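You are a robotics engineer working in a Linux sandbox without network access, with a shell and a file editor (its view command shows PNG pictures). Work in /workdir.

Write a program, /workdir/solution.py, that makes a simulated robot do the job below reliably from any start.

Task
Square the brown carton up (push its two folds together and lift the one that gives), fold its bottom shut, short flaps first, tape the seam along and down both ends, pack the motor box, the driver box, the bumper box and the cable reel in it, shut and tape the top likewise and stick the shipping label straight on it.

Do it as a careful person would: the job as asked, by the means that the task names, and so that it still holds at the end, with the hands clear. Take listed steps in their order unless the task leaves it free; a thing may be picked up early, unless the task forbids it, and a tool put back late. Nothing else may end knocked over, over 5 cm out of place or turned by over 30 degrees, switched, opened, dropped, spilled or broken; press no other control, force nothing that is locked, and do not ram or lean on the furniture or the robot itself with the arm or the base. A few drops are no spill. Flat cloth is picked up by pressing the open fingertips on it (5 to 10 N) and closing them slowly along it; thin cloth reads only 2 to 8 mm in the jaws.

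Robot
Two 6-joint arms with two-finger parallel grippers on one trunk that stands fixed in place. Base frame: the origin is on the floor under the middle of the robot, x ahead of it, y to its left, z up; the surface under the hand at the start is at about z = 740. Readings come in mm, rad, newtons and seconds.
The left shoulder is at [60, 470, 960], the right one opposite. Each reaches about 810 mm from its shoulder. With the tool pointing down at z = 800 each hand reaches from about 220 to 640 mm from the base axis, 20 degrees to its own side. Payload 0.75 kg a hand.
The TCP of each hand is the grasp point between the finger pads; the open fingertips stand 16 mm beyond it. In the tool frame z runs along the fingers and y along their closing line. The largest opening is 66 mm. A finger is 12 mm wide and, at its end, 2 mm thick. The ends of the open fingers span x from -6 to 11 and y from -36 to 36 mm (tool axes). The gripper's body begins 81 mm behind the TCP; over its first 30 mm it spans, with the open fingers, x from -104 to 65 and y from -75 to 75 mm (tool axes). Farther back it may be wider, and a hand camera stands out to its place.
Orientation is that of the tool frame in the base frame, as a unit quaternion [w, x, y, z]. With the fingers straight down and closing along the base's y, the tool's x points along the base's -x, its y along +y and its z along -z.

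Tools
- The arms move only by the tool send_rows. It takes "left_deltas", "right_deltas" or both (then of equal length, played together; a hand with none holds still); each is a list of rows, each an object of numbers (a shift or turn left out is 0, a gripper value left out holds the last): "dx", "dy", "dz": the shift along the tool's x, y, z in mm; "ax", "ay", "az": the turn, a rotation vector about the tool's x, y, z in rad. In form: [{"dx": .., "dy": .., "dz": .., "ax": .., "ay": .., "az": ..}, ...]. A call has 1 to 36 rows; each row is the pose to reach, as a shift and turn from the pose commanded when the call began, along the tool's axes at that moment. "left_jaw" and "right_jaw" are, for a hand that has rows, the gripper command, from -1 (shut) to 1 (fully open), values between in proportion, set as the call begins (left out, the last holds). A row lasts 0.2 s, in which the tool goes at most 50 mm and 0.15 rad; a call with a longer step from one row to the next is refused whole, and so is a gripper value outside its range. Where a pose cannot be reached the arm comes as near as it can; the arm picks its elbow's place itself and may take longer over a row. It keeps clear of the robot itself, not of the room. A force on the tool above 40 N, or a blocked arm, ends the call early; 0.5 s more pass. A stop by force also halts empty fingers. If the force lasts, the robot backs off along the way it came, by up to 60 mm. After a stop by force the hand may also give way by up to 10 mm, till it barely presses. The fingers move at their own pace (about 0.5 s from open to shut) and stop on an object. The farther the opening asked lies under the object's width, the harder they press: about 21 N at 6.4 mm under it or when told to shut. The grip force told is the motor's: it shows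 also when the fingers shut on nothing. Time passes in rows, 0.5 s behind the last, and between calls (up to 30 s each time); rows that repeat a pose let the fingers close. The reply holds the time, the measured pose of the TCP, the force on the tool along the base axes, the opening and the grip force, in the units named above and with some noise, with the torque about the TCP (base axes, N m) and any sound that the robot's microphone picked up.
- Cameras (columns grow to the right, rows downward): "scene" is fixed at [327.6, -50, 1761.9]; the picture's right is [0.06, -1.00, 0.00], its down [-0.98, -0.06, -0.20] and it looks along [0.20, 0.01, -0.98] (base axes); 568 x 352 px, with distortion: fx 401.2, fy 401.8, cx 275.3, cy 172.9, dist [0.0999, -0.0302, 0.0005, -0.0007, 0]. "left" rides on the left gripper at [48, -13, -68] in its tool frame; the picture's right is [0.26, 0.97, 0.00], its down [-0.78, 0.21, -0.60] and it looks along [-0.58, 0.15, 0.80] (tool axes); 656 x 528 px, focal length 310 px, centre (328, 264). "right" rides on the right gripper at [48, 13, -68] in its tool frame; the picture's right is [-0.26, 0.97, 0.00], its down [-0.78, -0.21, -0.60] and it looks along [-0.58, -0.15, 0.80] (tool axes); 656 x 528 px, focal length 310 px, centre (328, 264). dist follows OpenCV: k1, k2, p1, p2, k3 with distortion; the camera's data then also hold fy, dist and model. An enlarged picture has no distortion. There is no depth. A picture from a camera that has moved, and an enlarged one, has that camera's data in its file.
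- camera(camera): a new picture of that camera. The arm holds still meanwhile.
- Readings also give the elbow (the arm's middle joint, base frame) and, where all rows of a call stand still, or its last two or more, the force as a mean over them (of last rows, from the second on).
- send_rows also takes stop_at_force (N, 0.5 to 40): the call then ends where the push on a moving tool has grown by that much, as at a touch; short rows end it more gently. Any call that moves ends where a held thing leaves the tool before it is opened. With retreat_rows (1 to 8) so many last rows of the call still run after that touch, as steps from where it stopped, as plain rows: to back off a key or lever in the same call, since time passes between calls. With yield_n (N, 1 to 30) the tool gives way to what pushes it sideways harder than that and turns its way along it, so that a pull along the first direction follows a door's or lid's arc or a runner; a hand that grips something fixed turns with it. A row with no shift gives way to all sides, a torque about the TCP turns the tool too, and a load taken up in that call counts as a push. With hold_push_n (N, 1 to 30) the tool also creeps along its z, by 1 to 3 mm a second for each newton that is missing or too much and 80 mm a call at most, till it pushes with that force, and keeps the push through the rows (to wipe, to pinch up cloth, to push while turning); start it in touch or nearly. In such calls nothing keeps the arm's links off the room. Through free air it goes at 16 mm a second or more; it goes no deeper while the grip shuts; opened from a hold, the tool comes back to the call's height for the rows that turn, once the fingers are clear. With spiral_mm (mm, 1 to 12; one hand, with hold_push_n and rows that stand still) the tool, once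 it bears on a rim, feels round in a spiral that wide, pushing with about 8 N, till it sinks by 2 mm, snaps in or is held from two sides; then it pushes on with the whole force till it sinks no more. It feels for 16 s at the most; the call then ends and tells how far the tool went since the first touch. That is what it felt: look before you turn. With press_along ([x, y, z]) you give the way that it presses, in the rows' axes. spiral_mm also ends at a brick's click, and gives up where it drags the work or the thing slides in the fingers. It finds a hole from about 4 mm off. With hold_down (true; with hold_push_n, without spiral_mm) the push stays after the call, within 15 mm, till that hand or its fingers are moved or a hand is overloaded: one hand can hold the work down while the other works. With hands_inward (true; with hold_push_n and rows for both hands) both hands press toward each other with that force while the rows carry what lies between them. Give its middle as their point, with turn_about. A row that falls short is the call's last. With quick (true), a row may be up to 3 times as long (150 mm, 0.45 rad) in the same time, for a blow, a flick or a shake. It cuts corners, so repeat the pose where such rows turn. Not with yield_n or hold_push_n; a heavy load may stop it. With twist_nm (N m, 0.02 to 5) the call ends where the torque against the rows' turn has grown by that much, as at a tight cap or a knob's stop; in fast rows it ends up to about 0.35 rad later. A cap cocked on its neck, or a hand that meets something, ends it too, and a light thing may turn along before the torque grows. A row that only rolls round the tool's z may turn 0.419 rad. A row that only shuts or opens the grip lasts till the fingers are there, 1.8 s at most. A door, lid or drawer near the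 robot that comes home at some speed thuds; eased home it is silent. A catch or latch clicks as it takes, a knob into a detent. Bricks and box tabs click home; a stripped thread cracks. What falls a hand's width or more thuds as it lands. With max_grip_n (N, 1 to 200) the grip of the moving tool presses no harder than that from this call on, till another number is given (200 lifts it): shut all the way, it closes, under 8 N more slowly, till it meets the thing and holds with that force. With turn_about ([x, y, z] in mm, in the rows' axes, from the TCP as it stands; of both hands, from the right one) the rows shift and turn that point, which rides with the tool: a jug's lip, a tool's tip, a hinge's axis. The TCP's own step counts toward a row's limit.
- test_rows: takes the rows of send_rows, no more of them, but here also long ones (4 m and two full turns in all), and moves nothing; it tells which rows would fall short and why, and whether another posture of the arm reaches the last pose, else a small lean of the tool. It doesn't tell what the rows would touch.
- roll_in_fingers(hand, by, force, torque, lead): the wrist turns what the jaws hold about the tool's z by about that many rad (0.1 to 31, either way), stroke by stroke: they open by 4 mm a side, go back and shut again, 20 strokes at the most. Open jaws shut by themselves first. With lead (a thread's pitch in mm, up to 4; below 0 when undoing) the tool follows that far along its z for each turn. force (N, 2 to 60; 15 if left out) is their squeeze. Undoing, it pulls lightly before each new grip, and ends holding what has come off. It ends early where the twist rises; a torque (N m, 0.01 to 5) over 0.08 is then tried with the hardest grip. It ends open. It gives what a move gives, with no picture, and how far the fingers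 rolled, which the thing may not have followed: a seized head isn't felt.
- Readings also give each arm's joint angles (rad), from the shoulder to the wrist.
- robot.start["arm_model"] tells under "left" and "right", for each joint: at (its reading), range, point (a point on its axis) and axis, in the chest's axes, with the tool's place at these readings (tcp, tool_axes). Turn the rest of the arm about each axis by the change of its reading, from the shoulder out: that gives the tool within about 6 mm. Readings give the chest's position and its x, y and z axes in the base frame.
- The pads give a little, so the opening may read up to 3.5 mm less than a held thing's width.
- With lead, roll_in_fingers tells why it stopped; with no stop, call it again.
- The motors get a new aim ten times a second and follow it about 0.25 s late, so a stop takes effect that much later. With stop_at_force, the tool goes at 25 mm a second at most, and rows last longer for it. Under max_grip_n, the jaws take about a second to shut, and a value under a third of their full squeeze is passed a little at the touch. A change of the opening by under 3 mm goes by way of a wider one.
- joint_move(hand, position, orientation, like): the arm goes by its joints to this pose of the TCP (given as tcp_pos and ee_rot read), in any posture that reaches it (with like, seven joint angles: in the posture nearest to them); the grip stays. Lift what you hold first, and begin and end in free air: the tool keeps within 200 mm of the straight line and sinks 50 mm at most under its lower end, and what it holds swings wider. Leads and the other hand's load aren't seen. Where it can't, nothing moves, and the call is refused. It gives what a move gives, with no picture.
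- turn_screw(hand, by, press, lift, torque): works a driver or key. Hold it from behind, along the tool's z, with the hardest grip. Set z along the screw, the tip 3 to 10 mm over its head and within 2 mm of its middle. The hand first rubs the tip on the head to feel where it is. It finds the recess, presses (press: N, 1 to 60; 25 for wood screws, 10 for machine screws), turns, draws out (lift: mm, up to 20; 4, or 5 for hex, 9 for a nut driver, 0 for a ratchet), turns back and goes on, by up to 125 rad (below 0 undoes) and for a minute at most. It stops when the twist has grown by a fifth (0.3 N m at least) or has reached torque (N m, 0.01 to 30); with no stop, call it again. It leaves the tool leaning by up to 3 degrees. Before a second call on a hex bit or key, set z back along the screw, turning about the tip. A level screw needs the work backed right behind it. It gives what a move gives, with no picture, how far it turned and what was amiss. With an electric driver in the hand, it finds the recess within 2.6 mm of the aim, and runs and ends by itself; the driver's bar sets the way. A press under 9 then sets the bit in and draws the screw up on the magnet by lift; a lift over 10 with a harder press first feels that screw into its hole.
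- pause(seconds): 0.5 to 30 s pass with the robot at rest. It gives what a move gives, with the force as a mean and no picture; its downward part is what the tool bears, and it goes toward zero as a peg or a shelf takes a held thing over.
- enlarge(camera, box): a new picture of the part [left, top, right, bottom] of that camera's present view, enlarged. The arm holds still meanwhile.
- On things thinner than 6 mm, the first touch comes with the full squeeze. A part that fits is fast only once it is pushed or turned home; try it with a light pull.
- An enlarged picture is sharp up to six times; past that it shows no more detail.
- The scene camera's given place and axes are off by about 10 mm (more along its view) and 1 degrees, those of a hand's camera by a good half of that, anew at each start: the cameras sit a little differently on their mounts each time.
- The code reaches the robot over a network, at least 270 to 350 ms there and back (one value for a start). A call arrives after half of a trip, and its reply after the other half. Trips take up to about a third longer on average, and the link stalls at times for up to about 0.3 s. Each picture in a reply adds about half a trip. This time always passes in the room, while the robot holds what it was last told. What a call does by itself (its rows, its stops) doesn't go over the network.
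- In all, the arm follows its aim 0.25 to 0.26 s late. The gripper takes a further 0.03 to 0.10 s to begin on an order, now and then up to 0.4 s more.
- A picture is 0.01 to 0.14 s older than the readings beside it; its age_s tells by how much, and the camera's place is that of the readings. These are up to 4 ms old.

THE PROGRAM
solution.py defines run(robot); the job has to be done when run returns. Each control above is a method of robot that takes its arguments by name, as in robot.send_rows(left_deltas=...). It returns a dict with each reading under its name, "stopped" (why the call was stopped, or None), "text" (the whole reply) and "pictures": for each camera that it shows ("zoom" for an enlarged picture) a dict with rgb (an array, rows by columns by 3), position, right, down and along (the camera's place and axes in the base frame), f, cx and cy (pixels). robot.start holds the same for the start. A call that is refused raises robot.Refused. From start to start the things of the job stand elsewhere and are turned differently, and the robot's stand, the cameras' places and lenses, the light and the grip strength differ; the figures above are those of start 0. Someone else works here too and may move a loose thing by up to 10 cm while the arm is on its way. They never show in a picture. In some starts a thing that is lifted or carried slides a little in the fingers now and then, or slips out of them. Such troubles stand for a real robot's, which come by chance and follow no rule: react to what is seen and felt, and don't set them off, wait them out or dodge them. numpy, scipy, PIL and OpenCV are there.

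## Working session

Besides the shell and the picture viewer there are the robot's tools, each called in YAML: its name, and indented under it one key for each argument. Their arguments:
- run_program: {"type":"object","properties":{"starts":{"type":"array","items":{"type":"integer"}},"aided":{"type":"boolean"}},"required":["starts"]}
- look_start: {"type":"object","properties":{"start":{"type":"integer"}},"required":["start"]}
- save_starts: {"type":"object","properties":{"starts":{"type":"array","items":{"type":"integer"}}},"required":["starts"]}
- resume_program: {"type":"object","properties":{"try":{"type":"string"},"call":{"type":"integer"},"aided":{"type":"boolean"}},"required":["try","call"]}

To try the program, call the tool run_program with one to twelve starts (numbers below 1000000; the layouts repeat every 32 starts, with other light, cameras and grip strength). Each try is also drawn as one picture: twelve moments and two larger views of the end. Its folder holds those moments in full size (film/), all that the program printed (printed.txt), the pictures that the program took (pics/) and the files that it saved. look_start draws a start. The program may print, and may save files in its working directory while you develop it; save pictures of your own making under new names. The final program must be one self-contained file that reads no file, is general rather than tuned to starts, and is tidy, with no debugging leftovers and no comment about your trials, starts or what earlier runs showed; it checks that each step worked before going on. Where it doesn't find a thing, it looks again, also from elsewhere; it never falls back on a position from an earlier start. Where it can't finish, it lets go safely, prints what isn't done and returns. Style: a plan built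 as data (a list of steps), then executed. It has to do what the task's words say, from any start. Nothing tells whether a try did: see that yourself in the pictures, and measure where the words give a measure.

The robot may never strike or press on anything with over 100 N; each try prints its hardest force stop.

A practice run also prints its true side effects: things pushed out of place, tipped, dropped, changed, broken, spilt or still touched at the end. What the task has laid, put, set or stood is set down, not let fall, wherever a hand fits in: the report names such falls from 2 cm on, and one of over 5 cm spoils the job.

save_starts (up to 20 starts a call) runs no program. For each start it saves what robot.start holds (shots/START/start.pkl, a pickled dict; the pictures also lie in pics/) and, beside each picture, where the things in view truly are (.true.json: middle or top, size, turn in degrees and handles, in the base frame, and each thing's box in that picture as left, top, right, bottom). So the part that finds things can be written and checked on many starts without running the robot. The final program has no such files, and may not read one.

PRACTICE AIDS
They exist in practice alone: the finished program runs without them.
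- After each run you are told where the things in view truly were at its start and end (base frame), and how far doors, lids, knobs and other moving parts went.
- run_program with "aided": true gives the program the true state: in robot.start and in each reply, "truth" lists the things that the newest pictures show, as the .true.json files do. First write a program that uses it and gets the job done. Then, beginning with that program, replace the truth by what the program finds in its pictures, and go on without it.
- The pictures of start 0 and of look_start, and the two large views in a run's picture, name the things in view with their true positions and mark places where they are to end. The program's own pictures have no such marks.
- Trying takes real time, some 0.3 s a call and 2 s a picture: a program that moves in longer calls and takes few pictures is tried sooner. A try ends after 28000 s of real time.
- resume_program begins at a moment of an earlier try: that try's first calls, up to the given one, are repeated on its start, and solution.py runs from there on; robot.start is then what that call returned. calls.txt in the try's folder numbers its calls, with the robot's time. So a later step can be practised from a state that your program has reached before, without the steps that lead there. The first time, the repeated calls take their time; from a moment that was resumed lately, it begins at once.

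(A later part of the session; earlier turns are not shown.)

View /workdir/runs/090_start1044/film.png

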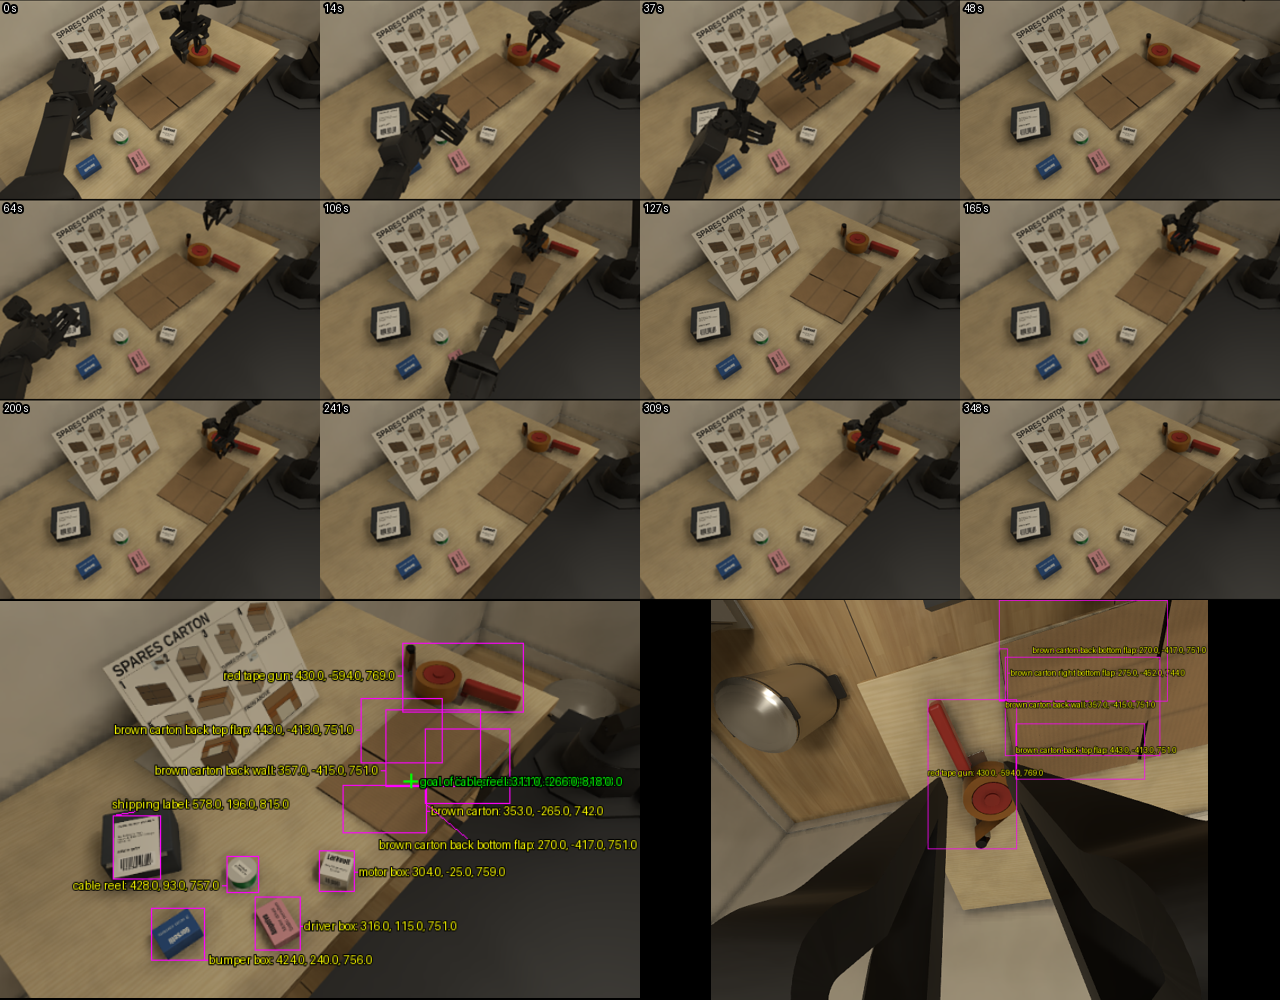

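```bash
cd /workdir; cat src/g_poses.py; sed -n 1,215p src/h_steps.py
```

```text
# ---------------------------------------------------------------- where the hands go on the carton

def flat_frame(carton):
    """On the table under the long wall that the carton lies on; its folds are at y = 110 and y = -260."""
    return carton.place @ inv(lying(carton.form[0]))


def top_frame(place):
    """Between the upper hinges of the long walls of a carton in this place; x runs away from the left arm."""
    return flat_pose(*place[:2, 3], place[2, 3] + 48, wrap(heading(place[:, 0]) + 60, 180) - 60)


def standing(spot, end):
    """The place of a carton that stands on a spot with its top (1) or its bottom (-1) up."""
    return spot @ pose((0, 0, 50 if end > 0 else 124), np.diag([1, end, end]))


def bulk(spot):
    """The room that the open carton takes up on a spot."""
    return block((-117, 117), (-82, 82), (0, 174), spot)


def pressing(arm, point):
    """Shut fingers on a point, leaning as far as the arm's reach asks. Only the very ends of the fingers have grip."""
    way = (point - arm.shoulder)[:2]
    return tip(point, attitude(heading(way), np.interp(norm(way), (480, 680), (0, 41)), heading(way)))


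def dragging(arms, flat, height):
    return dict(left=pressing(arms['left'], apply(flat, (-60, 70, 11 + height))),
                right=pressing(arms['right'], apply(flat, (0, -190, 12 + height))))


def pinning(x, z):
    """Shut fingers over the lower long flap, which stands out from under the upper layer by 4 mm."""
    return tip((x, 55, z), attitude(0, 45, -90), (4, -1, TIP))


def lifting(y, z):
    """The lower one of the open fingers, as a ramp for the free fold."""
    return tip((-25, y, z), attitude(90, 25), (0, -OPEN / 2, TIP))


def swinging(walls):
    """The lifting finger with the walls at this angle: under the fold at first, later behind the wall."""
    if walls < 65:
        return lifting(-107 - 150 * cos(walls), max(3, 150 * sin(walls) - 6))
    below = np.interp(walls, (85, 115), (14, 29))
    radius = 150 - (below - 4 - 4 * cos(walls)) / sin(walls)
    return lifting(-110 - radius * cos(walls) - 4 * sin(walls), 8 + 150 * sin(walls) - below)


def pinching(place):
    """On the bottom flap that is uppermost in the lying carton. At first it is bent up a little, for the wrist's sake."""
    bend = np.interp(-place[2, 2], (0, 0.2), (10, 0))
    return place @ pose((0, 77, -102), rot(X, bend)) @ tip(8 * Z, frame((sin(22), 0, cos(22)), y=-Y))


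def tipping(start, spot):
    """The carton's places from where it lies or stands, rolling up over its edge, to standing bottom up on a spot."""
    first, yaw = np.degrees(np.arcsin(np.clip(-start[2, 2], -1, 1))), heading(start[:, 0])
    for t in np.linspace(0, 1, 26):
        angle, up = np.interp(t, (0, 0.6), (first, 90)), np.interp(t, (0.2, 0.35, 0.92, 1), (0, 20, 20, 0))
        x, y = between(start, spot, np.interp(t, (0.3 * sin(first), 0.6), (0, 1)))[:2, 3]
        turn = wrap(heading(spot[:, 0]) - yaw) * np.interp(t, (0.3, 0.92), (0, 1))
        yield pose((x, y, TABLE + 79 * cos(angle) + 124 * sin(angle) + up), rot(Z, yaw + turn) @ rot(X, 90 + angle))


def pivoting(axle, out, roll):
    """A corner of either hand's shut fingers on the end walls, where the axle's x passes through them."""
    return dict(left=axle @ tip(-(114 + out) * X, rot(X, 33) @ attitude(0, 52) @ rot(Z, -16), (-2, 0, TIP)),
                right=axle @ tip((114 + out) * X, rot(X, 40) @ attitude(180, 54) @ rot(Z, -roll), (9, 0, TIP)))


def roofing(end, angle, up=0):
    """The inner one of the open fingers slanting over the edge of a short flap, so that it folds it by pressing down."""
    slant = np.interp(angle, (45, 90), (30, 0))
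    face = max(angle, 24 + slant)
    inward, height = 76 * sin(angle) - 22 * sin(face) - 3 * cos(face), 76 * cos(angle) - 22 * cos(face) + 3 * sin(face)
    rotation = rot(X, 16) @ rot(Y, -end * slant) @ attitude(spin=90)
    return tip((end * (112 - inward), 18, height - 4 + up), rotation, (0, end * OPEN / 2, TIP))


def creasing(end, width, z):
    """The fingers astride an end wall and its folded flap."""
    return tip((end * (114 - width / 2), 18, z - 4), rot(X, 16) @ attitude(spin=90))


def folding(top, angle, out=0, up=0):
    """Either hand's shut fingers behind its long flap."""
    y, z = 77 + out - 60 * sin(angle) + 7 * cos(angle), up + 60 * cos(angle) + 4 * sin(angle)
    return dict(left=top @ tip((-40, y, z), attitude(-10, 38)), right=top @ tip((-40, -y, z), attitude(125, 50, 125)))


SEAM_HOLD = tip((-75, 0, 4), attitude(0, 38))
FLAP_HOLD = tip((-30, 56, 2), attitude(-60, 47, -60))


def gun_grip(droop):
    """The tool's pose in the gun's frame. Once it is lifted, the gun droops in the fingers."""
    return pose((-76 + droop / 16, -26, -2 - max(droop, 0) / 9), attitude(0, 25 + droop, 180))


def taping(x, z, pitch, y=0):
    """The gun's place with its roller at this point; with a pitch of 0 it points straight down."""
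    return pose((x, y, z), rot(Y, pitch) @ np.column_stack([-Z, X, -Y])) @ pose(-ROLLER)


LABEL_GRIP = tip((-42, 0, 0), frame(lean(0, 59), y=Z), (3.5, 0, TIP))


def label_spot(carton):
    return top_frame(carton.place) @ pose((0, -28, 2.5))


def laying(spot, angle):
    """The hand with the label, which slopes down from it at about this angle."""
    return spot @ pose((99 - 97 * cos(angle), 0, 97 * sin(angle))) @ LABEL_GRIP


def dabbing(spot, stations):
    """Both open fingertips come down across the label at each of these stations along it."""
    return [spot @ tip((x, 0, z), attitude(180, 35), (-2.5, 0, TIP)) for x in stations for z in (12, 3, -6, -6, 12)]


PACKING_TILT, PACKING_DEPTH = 29, 12


def good_grip(good, tilt, depth):
    """The tool's pose in the frame of one of the goods, with the fingertips that far below its top."""
    return tip(good.form[2] / 2 * Z, attitude(0, tilt), (3.5, 0, TIP - depth / cos(tilt)))


def slot(y, z, up=0):
    """A place in the carton between its short flaps, or on the way down to it; x runs toward the nearer long wall."""
    inward, slant = np.interp(up, (90, 140), (0, 20)), np.interp(z + up, (60, 200), (2, 14))
    return pose((0, y - inward * np.sign(y), z + up - 94), rot(Y, -slant) @ rot(Z, 90 * np.sign(y)))


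# ---------------------------------------------------------------- where the carton goes on the table

# (hand, pose, width) to reach; points to be free; points to be on the table; further distances to be kept
Needs = namedtuple('Needs', 'poses points feet distances', defaults=[()])
FLAT_POINTS = cloud([block((-124, 124), (-260, 110), (0, 12))])


def listed(*pairs):
    return [(hand, target, 0) for pair in pairs for hand, target in pair.items()]


def needs_to_drag(bench, halfway):
    ends = flat_frame(bench.carton), bench.spots['square']
    ways = [between(halfway, end, t) for end in ends for t in (0.4, 0.8)] + [halfway]
    return Needs(listed(*(dragging(bench.arms, way, 0) for way in (*ends, halfway))),
                 np.vstack([apply(way, FLAT_POINTS) for way in ways]), apply(halfway, [(-60, 70, 0), (0, -190, 0)]))


def needs_to_square(bench, spot):
    poses = [('left', spot @ pinning(x, z), 0) for x, z in ((-114, 4), (-138, -4))]
    poses += [('right', spot @ target, OPEN) for target in (lifting(-275, 0), swinging(137))]
    poses += [('right', backed(pinching(spot @ lying(90)), back), 33) for back in (0, 50)] + listed(dragging(bench.arms, spot, 0))
    leaning = block((-120, 120), (0, 150), (-4, 0), pose((0, 110, 4), rot(X, 43)))
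    return Needs(poses, apply(spot, np.vstack([FLAT_POINTS, cloud([leaning])])),
                 apply(spot, [(-138, 55, 0), (-25, -275, 0), (-60, -110, 0)]))


def needs_to_turn(spot, *axles):
    poses = listed(*(pivoting(spot @ pose((0, y, z)), 15, roll) for y, z, roll in ((0, 84, 55), *axles)))
    solids = [block((-120, 120), (-140, 90), (0, 170), spot)]
    return Needs(poses, cloud(solids), corners(block((-90, 90), (-50, 50), (0, 0), spot)))


def needs_to_shut(bench, spot):
    needs = needs_to_turn(spot, (-24, 87, 72))
    for top in (top_frame(standing(spot, end)) for end in (-1, 1)):
        guns = [top @ taping(*place) for place in ((136, -50, 14), (124, 24, 5), (-134, -48, -62), (-175, -40, -25))]
        needs.poses.extend([('left', top @ hold, 44) for hold in (SEAM_HOLD, FLAP_HOLD)]
                           + [('right', top @ roofing(end, 0, 20), OPEN) for end in (-1, 1)]
                           + [('right', top @ creasing(end, 60, -33), 60) for end in (-1, 1)]
                           + [('right', gun @ gun_grip(27), 22) for gun in guns]
                           + listed(folding(top, 0, 20), folding(top, 90)))
    needs.poses.append(('right', backed(pinching(standing(spot, -1)), 40), 33))
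    at_feeder = bench.arms['left'].swept([bench.feeder.place @ pose(-32 * X) @ LABEL_GRIP], 23)
    return needs._replace(points=np.vstack([needs.points, *(cloud(moved(gun, gun_shape())) for gun in guns)]),
                          distances=[clearance(at_feeder, [block((-114, 114), (-79, 79), (0, 100), spot)])])


def needs_to_pack(bench, spot):
    needs, top = needs_to_turn(spot, (-67, 150, 15), (24, 86, 15)), top_frame(standing(spot, 1))
    needs.poses.extend(('left', top @ slot(y, 30, up) @ pose(20 * Z, attitude(0, PACKING_TILT)), 56)
                       for y in (-35, 40) for up in (30, 175))
    return needs


WORK = dict(square=(needs_to_square, (450, -140, -20)), shut=(needs_to_shut, (420, -140, -42)),
            pack=(needs_to_pack, (390, -20, -60)))  # what each kind of work needs, and where the arms do it best


def hand_points(bench, needs):
    return np.vstack([bench.arms[hand].swept([target], width) for hand, target, width in needs.poses])


def margins(bench, needs):
    """The room, in mm, that is left for each of these needs among the things that stay where they are."""
    points = np.vstack([needs.points, hand_points(bench, needs)])
    obstacles = [*bench.feeder.solids(), bench.under_label()], bench.leaflet.solids(), bench.gun.solids()
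    return vec(*(clearance(points, solids) - 8 for solids in obstacles),
               min(bench.arms[hand].offing([target], width) for hand, target, width in needs.poses),
               bench.footing(needs.feet) - 5, *needs.distances,
               *(bench.arms[hand].margin(target) + 8 for hand, target, _ in needs.poses))


def best_spot(bench, needs, start):
    """Shift and turn a spot on the table for as long as that gives the work more room."""
    @lru_cache(None)
    def strain(x, y, turn):
        room = margins(bench, needs(bench, flat_pose(start[0] + x, start[1] + y, TABLE, start[2] + turn / 3)))
        return np.exp(-room / 8).sum() + norm((x, y, turn)) / 300

    shift = np.zeros(3)
    for step in (24, 12, 6):
        last = None
        while not np.array_equal(shift, last):
            last = shift
            shift = min(last + step * np.array(list(itertools.product((0, -1, 1), repeat=3))), key=lambda s: strain(*s))
    return flat_pose(start[0] + shift[0], start[1] + shift[1], TABLE, start[2] + shift[2] / 3)


# ---------------------------------------------------------------- steps: getting ready

OUTLOOKS = [dict(left=((320, 100, 1060), 90), right=((310, -400, 950), 60)),  # the hands' cameras: places and spins
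            dict(left=((440, 150, 980), 30), right=((300, -270, 1020), 45)),
            dict(left=((300, 30, 1090), -60), right=((440, -420, 1020), -30)),
            dict(left=((520, 180, 980), -120), right=((400, -390, 1020), -135)),
            dict(left=((310, 200, 990), -75), right=((320, -80, 960), -15))]


def take_stock(bench, whole):
    """Find roughly where everything is."""
    motor, reel = bench.goods['motor box'], bench.goods['cable reel']
    bench.things, bench.leaflet.form = [], vec(120)
    for thing in (bench.carton, bench.leaflet, bench.feeder, bench.gun, *bench.goods.values()):
        spot(whole, thing, 700, thing.yaws, bench.solids(), bench.table)
        if thing is bench.leaflet:
            thing.form = vec(270)
            refine(thing, [whole])
        if thing is reel:  # only their edges tell these two white things apart
            both = bench.rig.close_up(np.array([motor.middle, reel.middle]), 80)
            bench.recognise(motor, both, 15, motor.yaws, [(motor.place, motor.form), (raised(reel.place, 2), motor.form)])
            spot(whole, reel, 700, reel.yaws, bench.solids(), bench.table)
        bench.things.append(thing)


def survey(bench):
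    """Find everything, and from many views of it the errors of the arms and the cameras."""
    def look(**aims):
        bench.go(**{hand: bench.arms[hand].looking(*aim) for hand, aim in aims.items()}, rest=1)
        return [rig.view(hand) for hand in HANDS]

    rig, feeder, gun, views = bench.rig, bench.feeder, bench.gun, []
    bench.park()
    whole = rig.view('scene')
    bare = bench.find_table(whole)
    take_stock(bench, whole)
    for outlook in OUTLOOKS:
        views += look(**{hand: (eye, (440, -190, TABLE), spin) for hand, (eye, spin) in outlook.items()})
    for hand in HANDS:
        rig.table_tones[hand] = brighter_half(np.vstack([view.tones_at(bare) for view in views if view.camera == hand]))
    bench.park()
    views = [bench.close_up(bench.carton), *map(rig.develop, views)]
    refine(bench.carton, views[:1], others=bench.solids(bench.carton))
    calibrate(rig, [(view, bench.carton) for view in views], ((70, True), (35, True), (12, True), (5, False), (3, False)))
    refine(bench.leaflet, [rig.develop(whole)])
    bench.things, others = bench.things[:2], bench.things[2:]
    for thing in others:
        bench.find(thing)
        bench.things.append(thing)
        views.append(bench.last_view)
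    views += look(left=(feeder.middle + (-200, 60, 180), feeder.middle - 60 * X),
                  right=(gun.middle + (-90, -20, 230), gun.middle))
    gun.place = pose(gun.middle)  # its handle may have been out of the scene camera's sight
    spot(views[-1], gun, 60, gun.yaws)
    refine(gun, views[-1:])
    sightings = [(view, thing) for view in map(rig.develop, views) for thing in bench.things
                 if len(outline(view, thing.solids(), [])[0]) > 10]
    support = calibrate(rig, sightings, ((8, False), (5, False), (3, False)))
    expect(np.median(support) > 0.7, 'the pictures do not agree with one another')
    bench.park()
    bench.find_table(whole)
    bench.spots = {work: best_spot(bench, *WORK[work]) for work in WORK}


def roll_over(bench, thing):
    """Grip a fallen thing from above and roll it by most of a quarter turn. It settles a little farther on."""
    rig, hold = bench.rig, apply(thing.place, (-112, -26, 0)) if thing is bench.gun else thing.middle
    angle, rise = -60 * np.sign(thing.place[2, 1]), TABLE + 45 - hold[2]
    there = [pose(hold + t * rise * Z, thing.under[:3, :3] @ rot(X, t * angle)) for t in np.linspace(0, 1, 9)]
    back = [pose(-14 * np.sign(angle) * thing.under[:3, 1] + 5 * Z) @ place for place in there[-4::-1]]
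    ways = [[place @ pose(3 * Z, attitude(0, tilt, spin)) for place in there + back]
            for tilt in (-15, 0, 15, 30) for spin in (0, 180)]
    hand, way = max(itertools.product(HANDS, ways), key=lambda option: bench.ease(*option, OPEN, bench.solids(thing)))
    bench.go(**{hand: backed(way[0], 80), hand + '_jaw': 1})
    rig.move(**{hand: way[0]}, speed=60)
    rig.jaws(**{hand: 0}, rest=3)
    thing.astray = True
    rig.move(**{hand: way[:len(there)]}, speed=50, turn=20)
    rig.jaws(**{hand: OPEN})
    rig.move(**{hand: [*way[len(there):], backed(way[-1], 80)]}, speed=60)
    bench.park(hand)


def find_flat(bench, thing):
    """Find a thing, and turn it the right way up if it has fallen on another side."""
    for _ in range(4):
        bench.find(thing)
        if thing.place[2, 2] > 0.5:
            return
        expect(thing.place[2, 2] > -0.5, f'the {thing.name} lies upside down')
        roll_over(bench, thing)
    raise Trouble(f'the {thing.name} lies on the wrong side')


def turns(good):
    """The turns about the vertical after which one of the goods looks the same to the fingers."""
    step = 20 if good.shape is reel_shape else 90 if good.form[0] < OPEN - 10 else 180
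    return [flat_pose(0, 0, 0, turn) for turn in range(0, 360, step)]


def best_grip(bench, hand, good, tilts, depth, solids):
    """The grip on one of the goods that leaves the hand most room among these solids, and that room."""
    options = [(turn @ good_grip(good, tilt, depth), 15 - abs(tilt) / 10) for turn in turns(good) for tilt in tilts]
    rooms = [min(enough, bench.ease(hand, [raised(good.place @ grip, up) for up in (0, 12, 35, 60)], OPEN, solids))
             for grip, enough in options]
    return options[np.argmax(rooms)][0], min(max(rooms), 3 + clearance(cloud(good.solids(), 8), [bench.under_label()]))


def packing_grip(bench, good):
    """The same for the grip that it is packed with, once the carton stands by."""
    solids = [bulk(bench.spots['pack']), *bench.solids(good, bench.carton)]
    return best_grip(bench, 'left', good, [PACKING_TILT], PACKING_DEPTH, solids)


def pick(bench, hand, good, grip):
    rig, arm = bench.rig, bench.arms[hand]
    bench.go(**{hand: raised(good.place @ grip, 60), hand + '_jaw': 1}, rest=1)
    bench.confirm(good, hand)
    rig.move(**{hand: [raised(good.place @ grip, 35), good.place @ grip]}, speed=60)
    rig.jaws(**{hand: 0}, rest=3)
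    expect(good.form[1] - 8 < rig.width(hand) < 58, f'the fingers have missed the {good.name}')
    arm.hold(good, grip, 0.8)
    bench.homes[good.name] = good.place
    rig.move(**{hand: raised(arm.goal, 30)}, speed=80)


def put(bench, hand, places):
    """Lower what the hand holds through these places, let go of it and rise again."""
    rig, arm = bench.rig, bench.arms[hand]
    good, way = arm.thing, [place @ arm.grip for place in places]
    rig.move(**{hand: way}, speed=70, turn=20, rest=1)
    expect(not rig.lost(hand), f'the {good.name} has slipped out of the fingers')
    good.place = places[-1]
    arm.hold(None)
    rig.jaws(**{hand: rig.width(hand) + 14})
    rig.move(**{hand: way[-2::-1]}, speed=110)


def set_down(bench, hand, place):
    bench.go(**{hand: raised(place @ bench.arms[hand].grip, 50)}, rest=1)
    bench.check_hold(hand)
    put(bench, hand, [raised(place, 50), place])


def handy(bench, good, kept_free, room):
    return clearance(kept_free, good.solids()) > 12 + room and packing_grip(bench, good)[1] > room


def draw_near(bench, good):
    """Draw one of the goods toward the robot under a fingertip, which reaches farther than a grip."""
    def merit(hand, way):
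        swept = np.vstack([cloud(good.solids()) + point - way[0] for point in way[1:]])
        room = min(bench.ease(hand, [pressing(bench.arms[hand], point) for point in way], 0, others), clearance(swept, others))
        return min(room + 8, 20 - norm(way[-1] - bench.arms[hand].shoulder) / 100, bench.footing(swept))

    rig, others, top = bench.rig, bench.solids(good), good.middle + good.form[2] / 2 * Z
    ways = [np.linspace(top, top + 90 * lean(azimuth, 90), 4) for azimuth in range(120, 241, 15)]
    hand, way = max(itertools.product(HANDS, ways), key=lambda option: merit(*option))
    if merit(hand, way) < 0:
        return False
    poses, press = [pressing(bench.arms[hand], point) for point in way], {hand: -3.5 * Z}
    bench.go(**{hand: raised(poses[0], 40), hand + '_jaw': -1}, rest=1)
    rig.move(**{hand: raised(poses[0], 8)}, speed=60)
    rig.move(**{hand: raised(poses[0], 3)}, speed=8, push=press)
    rig.move(**{hand: [raised(target, 3) for target in poses]}, speed=40, push=press, rest=1)
    rig.move(**{hand: raised(poses[-1], 40)}, speed=60)
    good.place = pose(way[-1] - way[0]) @ good.place
    return True


def set_aside(bench, good, kept_free):
    """Move one of the goods toward the left arm: to a handy place, or else at least nearer."""
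    others, shoulder, trial = bench.solids(good), bench.arms['left'].shoulder, copy(good)
    for hand in HANDS:
        grip, room = best_grip(bench, hand, good, (0, 15, -15, 28, -28, 40, -40, 48), min(good.form[2] - 8, 22), others)
        if room > 3:
            break
    else:
        return draw_near(bench, good)
    points = [point for point in grid((300, -100), (700, 480), 20, good.middle[2]).reshape(-1, 3)
              if bench.footing(point) > 50 and clearance(point[None], others) > 60
              and (hand == 'left' or norm(point - shoulder) < norm(good.middle - shoulder) - 30)]
    for point in sorted(points, key=lambda point: norm(point - shoulder)):
        for turn in (0, 180, 45, -45, 135, -135, 90, -90):
            place = trial.place = flat_pose(*point, heading(point - shoulder) + turn)
            if (bench.ease(hand, [raised(place @ grip, up) for up in (0, 12, 35, 50)], OPEN, others) > 5
                    and (hand == 'right' or handy(bench, trial, kept_free, 10))):
                pick(bench, hand, good, grip)
                set_down(bench, hand, place)
                return True
    return False


def clear_the_way(bench):
    """Move those of the goods aside that lie where the carton or the hands are going to be."""
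    halfway = best_halfway(bench)
    needs = [needs_to_drag(bench, halfway)] + [WORK[work][0](bench, spot) for work, spot in bench.spots.items()]
    kept_free = np.vstack([points for need in needs for points in (need.points, hand_points(bench, need))])
    kept_free = kept_free[kept_free[:, 2] < TABLE + 70]
    for _ in range(3 * len(bench.goods)):
        in_the_way = [good for good in bench.goods.values() if not handy(bench, good, kept_free, 3)]
        for good in sorted(in_the_way, key=lambda good: norm(good.middle - bench.arms['left'].shoulder)):
            find_flat(bench, good)
            if set_aside(bench, good, kept_free):
                bench.park()
                bench.find(good)
                break
        else:
            break
    expect(all(clearance(kept_free, good.solids()) > 0 for good in bench.goods.values()), 'goods are left in the way')


# ---------------------------------------------------------------- steps: the carton
```

```bash
cd /workdir && ls runs/090_start1044 runs/090_start1044/pics | head -80; cut -c1-220 runs/090_start1044/calls.txt | sed -n 1,70p
```

```text
runs/090_start1044:
calls.txt
film
film.png
pics
printed.txt
solution.py

runs/090_start1044/pics:
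000_left.json
000_left.png
000_right.json
000_right.png
000_scene.json
000_scene.png
005_scene.json
005_scene.png
006_zoom.json
006_zoom.png
009_left.json
009_left.png
010_right.json
010_right.png
012_left.json
012_left.png
013_right.json
013_right.png
016_left.json
016_left.png
017_right.json
017_right.png
021_left.json
021_left.png
022_right.json
022_right.png
025_left.json
025_left.png
026_right.json
026_right.png
029_zoom.json
029_zoom.png
030_zoom.json
030_zoom.png
031_zoom.json
031_zoom.png
034_scene.json
034_scene.png
035_zoom.json
035_zoom.png
038_right.json
038_right.png
040_zoom.json
040_zoom.png
041_zoom.json
041_zoom.png
043_zoom.json
043_zoom.png
044_zoom.json
044_zoom.png
047_left.json
047_left.png
048_right.json
048_right.png
051_zoom.json
051_zoom.png
055_zoom.json
055_zoom.png
069_zoom.json
069_zoom.png
071_scene.json
071_scene.png
072_zoom.json
072_zoom.png
074_right.json
074_right.png
079_zoom.json
079_zoom.png
093_zoom.json
093_zoom.png
097_zoom.json
1 0.9 s joint_move
2 1.9 s joint_move
3 6.1 s send_rows
4 6.4 s camera
5 8.0 s enlarge
6 14.1 s send_rows
7 14.4 s camera
8 14.8 s camera
9 18.4 s send_rows
10 18.7 s camera
11 19.2 s camera
12 23.8 s send_rows
13 24.1 s camera
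14 24.5 s camera
15 29.7 s send_rows
16 30.0 s camera
17 30.5 s camera
18 36.9 s send_rows
19 37.2 s camera
20 37.6 s camera
21 42.8 s send_rows
22 43.1 s enlarge
23 45.6 s enlarge
24 46.2 s enlarge
25 47.9 s send_rows
26 48.1 s camera
27 48.7 s enlarge
28 53.3 s send_rows
29 53.5 s camera
30 57.8 s send_rows
31 58.1 s enlarge
32 58.7 s enlarge
33 59.2 s enlarge
34 59.8 s enlarge
35 63.9 s send_rows
36 64.2 s camera
37 64.7 s camera
38 73.4 s send_rows
39 89.5 s enlarge
40 98.0 s send_rows
41 98.2 s enlarge
42 99.9 s send_rows
43 101.3 s send_rows
44 106.3 s send_rows
45 107.9 s send_rows
46 110.0 s send_rows
47 111.6 s send_rows
48 112.7 s joint_move
49 120.7 s send_rows
50 121.8 s joint_move
51 124.8 s send_rows
52 125.0 s enlarge
53 126.8 s send_rows
54 127.1 s camera
55 127.6 s enlarge
56 131.4 s send_rows
57 131.7 s camera
58 134.9 s send_rows
59 144.5 s send_rows
60 144.8 s enlarge
61 146.5 s send_rows
62 147.8 s send_rows
63 149.7 s send_rows
64 151.3 s send_rows
65 153.8 s send_rows
66 155.4 s send_rows
67 156.6 s joint_move
68 164.6 s send_rows
69 165.6 s send_rows
70 166.7 s joint_move
```

```bash
cd /workdir && sed -n 215,280p src/h_steps.py; cat src/c_arm.py src/e_rig.py
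```

```text
def best_halfway(bench):
    middle = between(flat_frame(bench.carton) @ pose(-75 * Y), bench.spots['square'] @ pose(-75 * Y), 0.5) @ pose(75 * Y)
    return best_spot(bench, needs_to_drag, (*middle[:2, 3], heading(middle[:, 0])))


def both(pairs):
    """From a list of poses for both hands to a list for each."""
    return {hand: [pair[hand] for pair in pairs] for hand in HANDS}


def find_lying(bench, angles):
    """Find the carton on its side, and how far its walls stand."""
    flat = flat_frame(bench.carton)
    bench.find(bench.carton, [(flat @ lying(walls), vec(walls, *[0] * 8)) for walls in angles])
    return flat_frame(bench.carton), bench.carton.form[0]


def drag_flat(bench):
    """Draw the flat carton, under a fingertip of either hand, to where both can work on it."""
    rig, carton, spot = bench.rig, bench.carton, bench.spots['square']
    flat, _ = find_lying(bench, [2])
    for _ in range(3):
        halfway, press = best_halfway(bench), dict(left=-4 * Z, right=-4 * Z)
        way = [between(a, b, t) for a, b in ((flat, halfway), (halfway, spot)) for t in np.linspace(0.2, 1, 5)]
        bench.approach(**dragging(bench.arms, flat, 30), left_jaw=-1, right_jaw=-1)
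        rig.move(**dragging(bench.arms, flat, 4), speed=60)
        rig.move(**dragging(bench.arms, flat, 0), speed=8, push=press)
        rig.move(**both([dragging(bench.arms, place, 0) for place in way]), speed=50, push=press, rest=1)
        rig.move(**dragging(bench.arms, spot, 40), speed=60)
        carton.place = spot @ lying(2)
        flat, _ = find_lying(bench, [2])
        if near(flat, spot, 18, 5):
            return
    raise Trouble('the flat carton does not come along')


def square_up(bench):
    """One hand holds the lower layer while the other pushes the free fold toward it, lifts it and creases the walls."""
    def height(hand, target):
        return rig.where(hand)[2, 3] - (flat @ target)[2, 3]

    rig = bench.rig
    flat, walls = find_lying(bench, (2, 30, 55, 80))
    if walls < 15 and not near(flat, bench.spots['square'], 25, 7):
        drag_flat(bench)
        flat = flat_frame(bench.carton)
    down = [flat @ lifting(-124 - 150 * cos(angle), 10 + 150 * sin(angle)) for angle in np.linspace(walls, 0, 4)]
    bench.approach(left=flat @ pinning(-137, 40), right=raised(down[0], 25), left_jaw=-1, right_jaw=1)
    rig.move(left=flat @ pinning(-137, 10), right=down, speed=70)
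    rig.move(left=flat @ pinning(-137, 0), right=flat @ lifting(-274, 2), speed=20, push=dict(left=-4 * Z, right=-2 * Z))
    pin, lift = raised(flat, height('left', pinning(0, 0))), raised(flat, height('right', lifting(0, 0)))
    rig.move(left=[pin @ pinning(x, 5) for x in (-137, -130)], right=[lift @ lifting(y, 4) for y in (-274, -270)], speed=20)
    rig.move(left=pin @ pinning(-116, 5.2 - max(0, rig.lag('left')[2])), speed=20)
    rig.move(left=pin @ pinning(-116, 4), speed=4, push=dict(left=-6 * Z))
    expect(2 < height('left', pinning(0, 0)) - (pin - flat)[2, 3] < 6.3, 'the fingers have missed the lower flap')
    inward = flat[:3, 1]
    rig.move(left=pin @ pinning(-116, 4), right=lift @ swinging(2), speed=20, push=dict(left=-14 * Z, right=3 * inward))
    rig.move(right=[lift @ swinging(angle) for angle in range(6, 91, 7)], speed=60, push=dict(right=3 * inward))
    rig.move(right=[lift @ swinging(angle) for angle in (99, 108, 116)], speed=60, push=dict(right=2 * inward - 3 * Z))
    rig.move(left=[pin @ pinning(-122, 9), pin @ pinning(-145, 40)], speed=40)
    rig.move(right=[lift @ swinging(angle) for angle in (123, 130, 137)], speed=50, push=dict(right=-4 * Z))
    rig.call('pause', seconds=10)
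    rig.move(right=[lift @ swinging(angle) for angle in range(130, 94, -7)] + [raised(lift @ swinging(80), 30)], speed=70)
    expect(abs(find_lying(bench, (90, 70, 45, 2))[1] - 90) < 8, 'the carton does not stay square')

# ---------------------------------------------------------------- the arms

HANDS = ('left', 'right')
UPPER_ARM, FOREARM, HAND_LENGTH = 305.9, 300.0, 199.8
ELBOW_CRANK = np.arctan2(60, 300)
WRIST_TO_TOOL = np.array([[0, 0, 1.0], [0, 1, 0], [-1, 0, 0]])
Q_MIN = vec(-3.054, -1.815, 0.035, -3.054, -1.833, -3.054)
Q_MAX = vec(3.054, 1.222, 3.107, 3.054, 2.199, 3.054)
STIFFNESS = vec(80, 250, 210, 80, 45, 11) * 1000  # N mm per rad
TIP = 16.0  # how far the fingertips stand beyond the TCP
OPEN = 66.0
PLATFORM = block((-200, 185), (-800, 800), (0, 843))  # the robot's own, with the distance that its arms keep from it


def lean(azimuth, tilt):
    """A direction that is tilted from straight down toward an azimuth."""
    return vec(cos(azimuth) * sin(tilt), sin(azimuth) * sin(tilt), -cos(tilt))


def attitude(azimuth=0, tilt=0, spin=0):
    """The fingers straight down, spun about the vertical, then tilted toward an azimuth."""
    return rot(vec(sin(azimuth), -cos(azimuth), 0), tilt) @ rot(Z, spin) @ frame(-Z, y=Y)


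def tip(point, rotation, spot=(0, 0, TIP)):
    """The tool pose that has a spot of the fingers, by default their very end, at this point."""
    return pose(point, rotation) @ pose(-vec(*spot))


@lru_cache
def fingers(width):
    """Points all over either finger, in the tool frame."""
    return [np.array([(3.5 + x * breadth, side * (width / 2 + y * depth), z)
                      for z, breadth, depth in ((TIP, 6, 2), (-7, 14, 12), (-30, 22, 22), (-52, 30, 32), (-70, 30, 32))
                      for x in (-1, 0, 1) for y in (0, 1)]) for side in (1, -1)]


class Arm:
    """Kinematics of one arm, with the errors of its joints' zeros, its sag and its friction."""

    def __init__(self, name, scene_camera):
        self.name = name
        self.side = 1 if name == 'left' else -1
        self.shoulder = vec(60, 470 * self.side, 960)
        swing, radius = (120, 280) if self.side * scene_camera[1] > 480 else (30, 220)  # out of the scene camera's sight
        self.rest = pose(self.shoulder + radius * lean(self.side * swing, 90) + 120 * Z, attitude(spin=self.side * (swing - 30)))
        self.q_error, self.base_error = np.zeros(6), np.zeros(3)
        sight = frame(vec(-0.58, 0.15 * self.side, 0.80), x=vec(0.26 * self.side, 0.97, 0))
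        self.mount = self.told_mount = pose((48, -13 * self.side, -68), sight)
        self.body = [block((-20, 20), (-76, 76), (-96, -70)), block((-45, 26), (-32, 32), (-220, -96)),
                     block((36, 65), vec(-14, 14) - 13 * self.side, (-94, -68)), block((-112, -45), (-22, 22), (-140, -97))]
        self.body_points = cloud(self.body)
        self.hold(None)
        self.goal = self.q_goal = self.sent = None  # pose wanted, readings wanted, pose last commanded
        self.rub = np.zeros(6)  # the way that each joint last moved
        self.push = np.zeros(3)
        self.contact = np.zeros(3)  # where in the tool frame a push acts
        self.adrift = False  # the pose last commanded is known only roughly

    def hold(self, thing, grip=np.eye(4), weight=0):
        """Note what the hand holds, the tool's pose in that thing's frame, and how many newtons of it the hand bears."""
        self.thing, self.grip, self.weight = thing, grip, weight

    def chain(self, q):
        """Tool pose, joint axes and points on them, as the robot reckons them from its readings."""
        s = -self.side
        waist = rz(s * q[0])
        elbow = self.shoulder + waist @ ry(q[1] + ELBOW_CRANK)[:, 2] * UPPER_ARM
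        fore = waist @ ry(q[1] + q[2] - np.pi / 2)
        wrist = elbow + fore[:, 0] * FOREARM
        rolled = fore @ rx(s * q[3])
        hand = rolled @ ry(q[4]) @ rx(s * q[5])
        axes = np.array([s * Z, waist[:, 1], waist[:, 1], s * fore[:, 0], rolled[:, 1], s * hand[:, 0]])
        points = np.array([self.shoulder, self.shoulder, elbow, wrist, wrist, wrist])
        return pose(wrist + hand[:, 0] * HAND_LENGTH, hand @ WRIST_TO_TOOL), axes, points

    def true_pose(self, q):
        return pose(self.base_error) @ self.chain(q + self.q_error)[0]

    def swept(self, targets, width):
        """Points all over the hand, and what it holds, at these poses."""
        held = [cloud(moved(inv(self.grip), self.thing.shape(*self.thing.form)))] if self.thing else []
        points = np.vstack([self.body_points, *fingers(width), *((f[6:] + f[:-6]) / 2 for f in fingers(width)), *held])
        return np.vstack([apply(target, points) for target in targets])

    def solids(self, q):
        """The hand without its fingers, the forearm and the upper arm."""
        tool, _, points = self.chain(q + self.q_error)
        links = [block((-32, 32), (-32, 32), (-20, norm(b - a) + 20), pose(a, frame(b - a, x=Z + X / 100)))
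                 for a, b in (points[2:4], points[1:3])]
        return moved(pose(self.base_error), moved(tool, self.body) + links)

    def wrist(self, target):
        return target[:3, 3] - target[:3, 2] * HAND_LENGTH - self.base_error - self.shoulder

    def postures(self, target):
        """Joint readings at which the tool truly has this pose, as far as the arm reaches: wrist bent down, then up."""
        s, wrist = -self.side, self.wrist(target)
        reach = np.clip(norm(wrist), 100, UPPER_ARM + FOREARM - 6)
        waist = np.arctan2(wrist[1], wrist[0])
        q1 = (np.arctan2(np.hypot(*wrist[:2]), wrist[2]) - ELBOW_CRANK
              - np.arccos((UPPER_ARM ** 2 + reach ** 2 - FOREARM ** 2) / (2 * UPPER_ARM * reach)))
        q2 = ELBOW_CRANK + np.arccos((reach ** 2 - UPPER_ARM ** 2 - FOREARM ** 2) / (2 * UPPER_ARM * FOREARM))
        rest = (rz(waist) @ ry(q1 + q2 - np.pi / 2)).T @ target[:3, :3] @ WRIST_TO_TOOL.T
        bend = np.arccos(np.clip(rest[0, 0], -1, 1))
        return [vec(s * waist, q1, q2, s * np.arctan2(k * rest[1, 0], -k * rest[2, 0]), k * bend,
                    s * np.arctan2(k * rest[0, 1], k * rest[0, 2])) - self.q_error for k in (1, -1)]

    def solve(self, target, near=None):
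        options = self.postures(target)
        if near is None:
            return options[int(abs(options[0][3]) > 2.85)]
        return min(options, key=lambda q: np.abs(q - near).sum())

    def posture_through(self, targets):
        """Which of its postures the arm can keep through all these poses: the first, if that leaves the wrist room enough."""
        ways = np.unwrap([self.postures(target) for target in targets], axis=0)
        return np.argmax(np.minimum(ways - Q_MIN, Q_MAX - ways)[..., 3:].min((0, 2)).clip(max=0.15))

    def margin(self, target, posture=0):
        """Roughly how many mm a pose is from full stretch, from a joint's end and from a straight wrist."""
        slack = UPPER_ARM + FOREARM - 12 - norm(self.wrist(target))
        q = self.postures(target)[posture]
        ends = np.minimum(q - Q_MIN, Q_MAX - q) - vec(0.05, 0.03, 0.03, 0.1, 0.1, 0.05)
        return min(slack, 150 * ends.min(), 100 * (abs(q[4]) - 0.15))

    def offing(self, targets, width):
        """How far these poses keep the hand from the platform, both as they are and as the robot reckons them."""
        return clearance(self.swept([*targets, *(self.chain(self.solve(target))[0] for target in targets)], width), [PLATFORM])

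    def aloft(self, target, level):
        """The pose with its wrist raised to a level, and drawn in as far as it has to be."""
        wrist = self.wrist(target)
        rise = max(0, level - self.shoulder[2] - wrist[2])
        span = np.sqrt(max(norm(wrist), 580) ** 2 - (wrist[2] + rise) ** 2)
        return pose((*wrist[:2] * min(0, span / norm(wrist[:2]) - 1), rise)) @ target

    def sweep(self, first, last):
        """Poses, one row apart, that lead from one posture to another with all joints turning evenly."""
        count = 1 + int(np.abs(last - first).max() / 0.2)
        while True:
            poses = [self.true_pose(q) for q in np.linspace(first, last, count + 1)]
            excess = max(np.max(np.divide(gap(a, b), (40, 7))) for a, b in zip(poses, poses[1:]))
            if excess <= 1:
                return poses
            count = int(count * excess) + 1

    def looking(self, eye, target, spin=0, rise=0.35):
        """The pose that has the hand's camera at eye, with the target above the fingers in its picture."""
        free = self.mount[:3, 2] - rise * self.mount[:3, 1]
        rotation = frame(np.subtract(target, eye), x=-vec(cos(spin), sin(spin), 0)) @ frame(free, x=X).T
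        return tip(eye, rotation, self.mount[:3, 3])

    def command(self, q, push):
        """The pose to command so that the joints come to q and the tool exerts this force."""
        self.rub = np.clip(self.rub + (q - self.q_goal) / 0.004, -1, 1)
        self.q_goal = q
        tool, axes, points = self.chain(q)
        upper, fore, along, across = (axes @ np.cross(v, -Z) for v in (
            unit(points[2] - points[1]), unit(points[3] - points[2]), tool[:3, 2], tool[:3, 0]))
        sag = (vec(0, 17, 0, 0, 0, 0) * upper + vec(0, 12.3, 9.9, 0, 0, 0) * fore
               + vec(0, 3, 3.6, 10.5, 6.8, 0) * along + vec(0, -1.3, 1.5, -1.6, -2.5, 0) * across) / 1000
        sag -= self.weight * np.cross(axes, (tool @ inv(self.grip))[:3, 3] - points)[:, 2] / STIFFNESS
        effort = np.cross(axes, apply(tool, self.contact) - points) @ push / STIFFNESS - sag
        friction = vec(4.6, 3.6, 6.3, 5, 3.8, 7.4) / 1000 + vec(0, 0.48, 0.45, 0, 0, 0) * np.abs(effort)
        return self.chain(q + effort + friction * self.rub)[0]


# ---------------------------------------------------------------- the robot

SHORT = 'held thing|out of reach'  # the stops that a move in free air goes on after


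def jaw(width):
    return float(np.clip(2 * width / OPEN - 1, -1, 1))


class Rig:
    """The robot, spoken to in true poses."""

    def __init__(self, robot):
        self.robot, self.reading = robot, robot.start
        self.scene = View('scene', robot.start['pictures']['scene'], None, None)
        self.arms = {name: Arm(name, self.scene.place[:3, 3]) for name in HANDS}
        self.errors, self.scene_error = np.zeros(36), np.eye(4)
        self.table_tones = {}
        for name in HANDS:
            self.adopt(name)

    def call(self, tool, **arguments):
        reply = getattr(self.robot, tool)(**arguments)
        if 'left_tcp_pos' in reply:
            self.reading = reply
        return reply

    def q(self, hand):
        return np.delete(self.reading[hand + '_joint angles'], 2)

    def where(self, hand):
        return self.arms[hand].true_pose(self.q(hand))

    def lag(self, hand):
        return (self.where(hand) - self.arms[hand].goal)[:3, 3]

    def width(self, hand):
        return self.reading[hand + '_width']

    def lost(self, hand):
        return self.arms[hand].weight > 0 and self.width(hand) < 12

    def adopt(self, hand):
        """Take the place that the arm has got to as its goal."""
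        arm = self.arms[hand]
        arm.goal, arm.push = self.where(hand), np.zeros(3)
        arm.q_goal = arm.solve(arm.goal, self.q(hand))
        arm.sent, arm.adrift = arm.command(arm.q_goal, arm.push), True

    def anchor(self, hands):
        """Command their goals outright, so that the next rows start from poses and postures that are known."""
        for arm in map(self.arms.get, hands):
            turn = np.roll(Rotation.from_matrix(arm.sent[:3, :3]).as_quat(), 1)
            try:
                self.call('joint_move', hand=arm.name, position=arm.sent[:3, 3].tolist(), orientation=turn.tolist(),
                          like=np.insert(arm.q_goal, 2, 0).tolist())
                arm.adrift = False
            except self.robot.Refused:
                if not near(self.where(arm.name), arm.goal, 15, 6):
                    self.adopt(arm.name)
                    raise

    def move(self, speed=160, turn=32, rest=0, push=None, harmless='held thing', **options):
        """Take left= and right= through their poses in step, going on after harmless stops. push gives the forces to end with."""
        paths = {hand: options.pop(hand) for hand in HANDS if hand in options}
        paths = {hand: path if isinstance(path, list) else [path] for hand, path in paths.items()}
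        legs = max(map(len, paths.values()))
        paths = {hand: [self.arms[hand].goal] + path + path[-1:] * (legs - len(path)) for hand, path in paths.items()}
        rows = []
        for leg in range(legs):
            size = max(np.max(np.divide(gap(*path[leg:leg + 2]), (speed, turn))) for path in paths.values())
            count = max(1, int(np.ceil(size / 0.2 - 1e-6)))
            rows += [{hand: between(*path[leg:leg + 2], (i + 1) / count) for hand, path in paths.items()}
                     for i in range(count)]
        forces = {hand: np.linspace(self.arms[hand].push, (push or {}).get(hand, np.zeros(3)), min(len(rows), 4) + 1)[1:]
                  for hand in paths}
        rows += rows[-1:] * rest
        first = 0
        while first < len(rows):
            for hand in paths:
                arm = self.arms[hand]
                origin, deltas = inv(arm.sent), []
                for i in range(first, min(first + 36, len(rows))):
                    arm.goal, arm.push = rows[i][hand], forces[hand][min(i, len(forces[hand]) - 1)]
                    wanted = arm.command(arm.solve(arm.goal, arm.q_goal), arm.push)
                    arm.sent = between(arm.sent, wanted, 1 / max(1, *np.divide(gap(arm.sent, wanted), (49, 8.4))))
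                    step = origin @ arm.sent
                    values = [*step[:3, 3], *Rotation.from_matrix(step[:3, :3]).as_rotvec()]
                    deltas.append(dict(zip(('dx', 'dy', 'dz', 'ax', 'ay', 'az'), map(float, values))))
                options[hand + '_deltas'] = deltas
            reply = self.call('send_rows', **options)
            stopped = reply['stopped'] or re.search(r'out of reach\D*\d*|$', reply['text']).group()
            if stopped:
                for hand in paths:
                    self.adopt(hand)
                expect(re.search(harmless, stopped) and not any(map(self.lost, paths)), f'a move was stopped: {stopped}')
            first += max(1, int(re.search(r'\d+|$', stopped).group() or 36)) if stopped else 36

    def jaws(self, rest=2, **options):
        """Set the openings of left= and right=, in mm."""
        for hand in HANDS:
            if hand in options:
                options[hand + '_jaw'] = jaw(options[hand])
                options[hand] = self.arms[hand].goal
        self.move(rest=rest, push={hand: arm.push for hand, arm in self.arms.items()}, **options)

    def set_errors(self, errors):
        self.errors, self.scene_error = errors, small_pose(errors[30:])
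        for arm, own in zip(self.arms.values(), errors[:30].reshape(2, 15)):
            arm.q_error, arm.base_error, arm.mount = own[:6], own[6:9], arm.told_mount @ small_pose(own[9:])
            arm.goal = arm.true_pose(arm.q_goal)

    def camera_place(self, view):
        if view.camera == 'scene':
            return view.told @ self.scene_error
        arm = self.arms[view.camera]
        return arm.true_pose(view.q[view.camera]) @ arm.mount

    def develop(self, view):
        """Work out where a picture was taken, what colours it shows and what the robot hides in it."""
        view.place = self.camera_place(view)
        if view.camera in self.table_tones:
            view.sort_colours(self.table_tones[view.camera])
            parts = []
            for hand, arm in self.arms.items():
                parts += [apply(arm.true_pose(view.q[hand]), finger) for finger in fingers(view.widths[hand])]
                parts += [corners(solid) for solid in arm.solids(view.q[hand]) if hand != view.camera]
            view.mask_out(parts)
        return view

    def view(self, camera, box=None):
        if box is None:
            picture = self.call('camera', camera=camera)['pictures'][camera]
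        else:
            picture = self.call('enlarge', camera=camera, box=[int(v) for v in box])['pictures']['zoom']
        return self.develop(View(camera, picture, {hand: self.q(hand) for hand in HANDS},
                                 {hand: self.width(hand) for hand in HANDS}))

    def close_up(self, points, rim):
        """An enlarged scene picture that shows these points and about rim mm around them."""
        self.scene.place = self.camera_place(self.scene)
        pixels, whole = self.scene.pixels(points), vec(*self.scene.shape[::-1])
        size = whole * np.clip(np.max((np.ptp(pixels, axis=0) + 0.8 * rim) / whole), 1 / 6, 1)
        corner = np.clip((pixels.min(0) + pixels.max(0) - size) / 2, 0, whole - size)
        return self.view('scene', [*corner, *(corner + size)])
```

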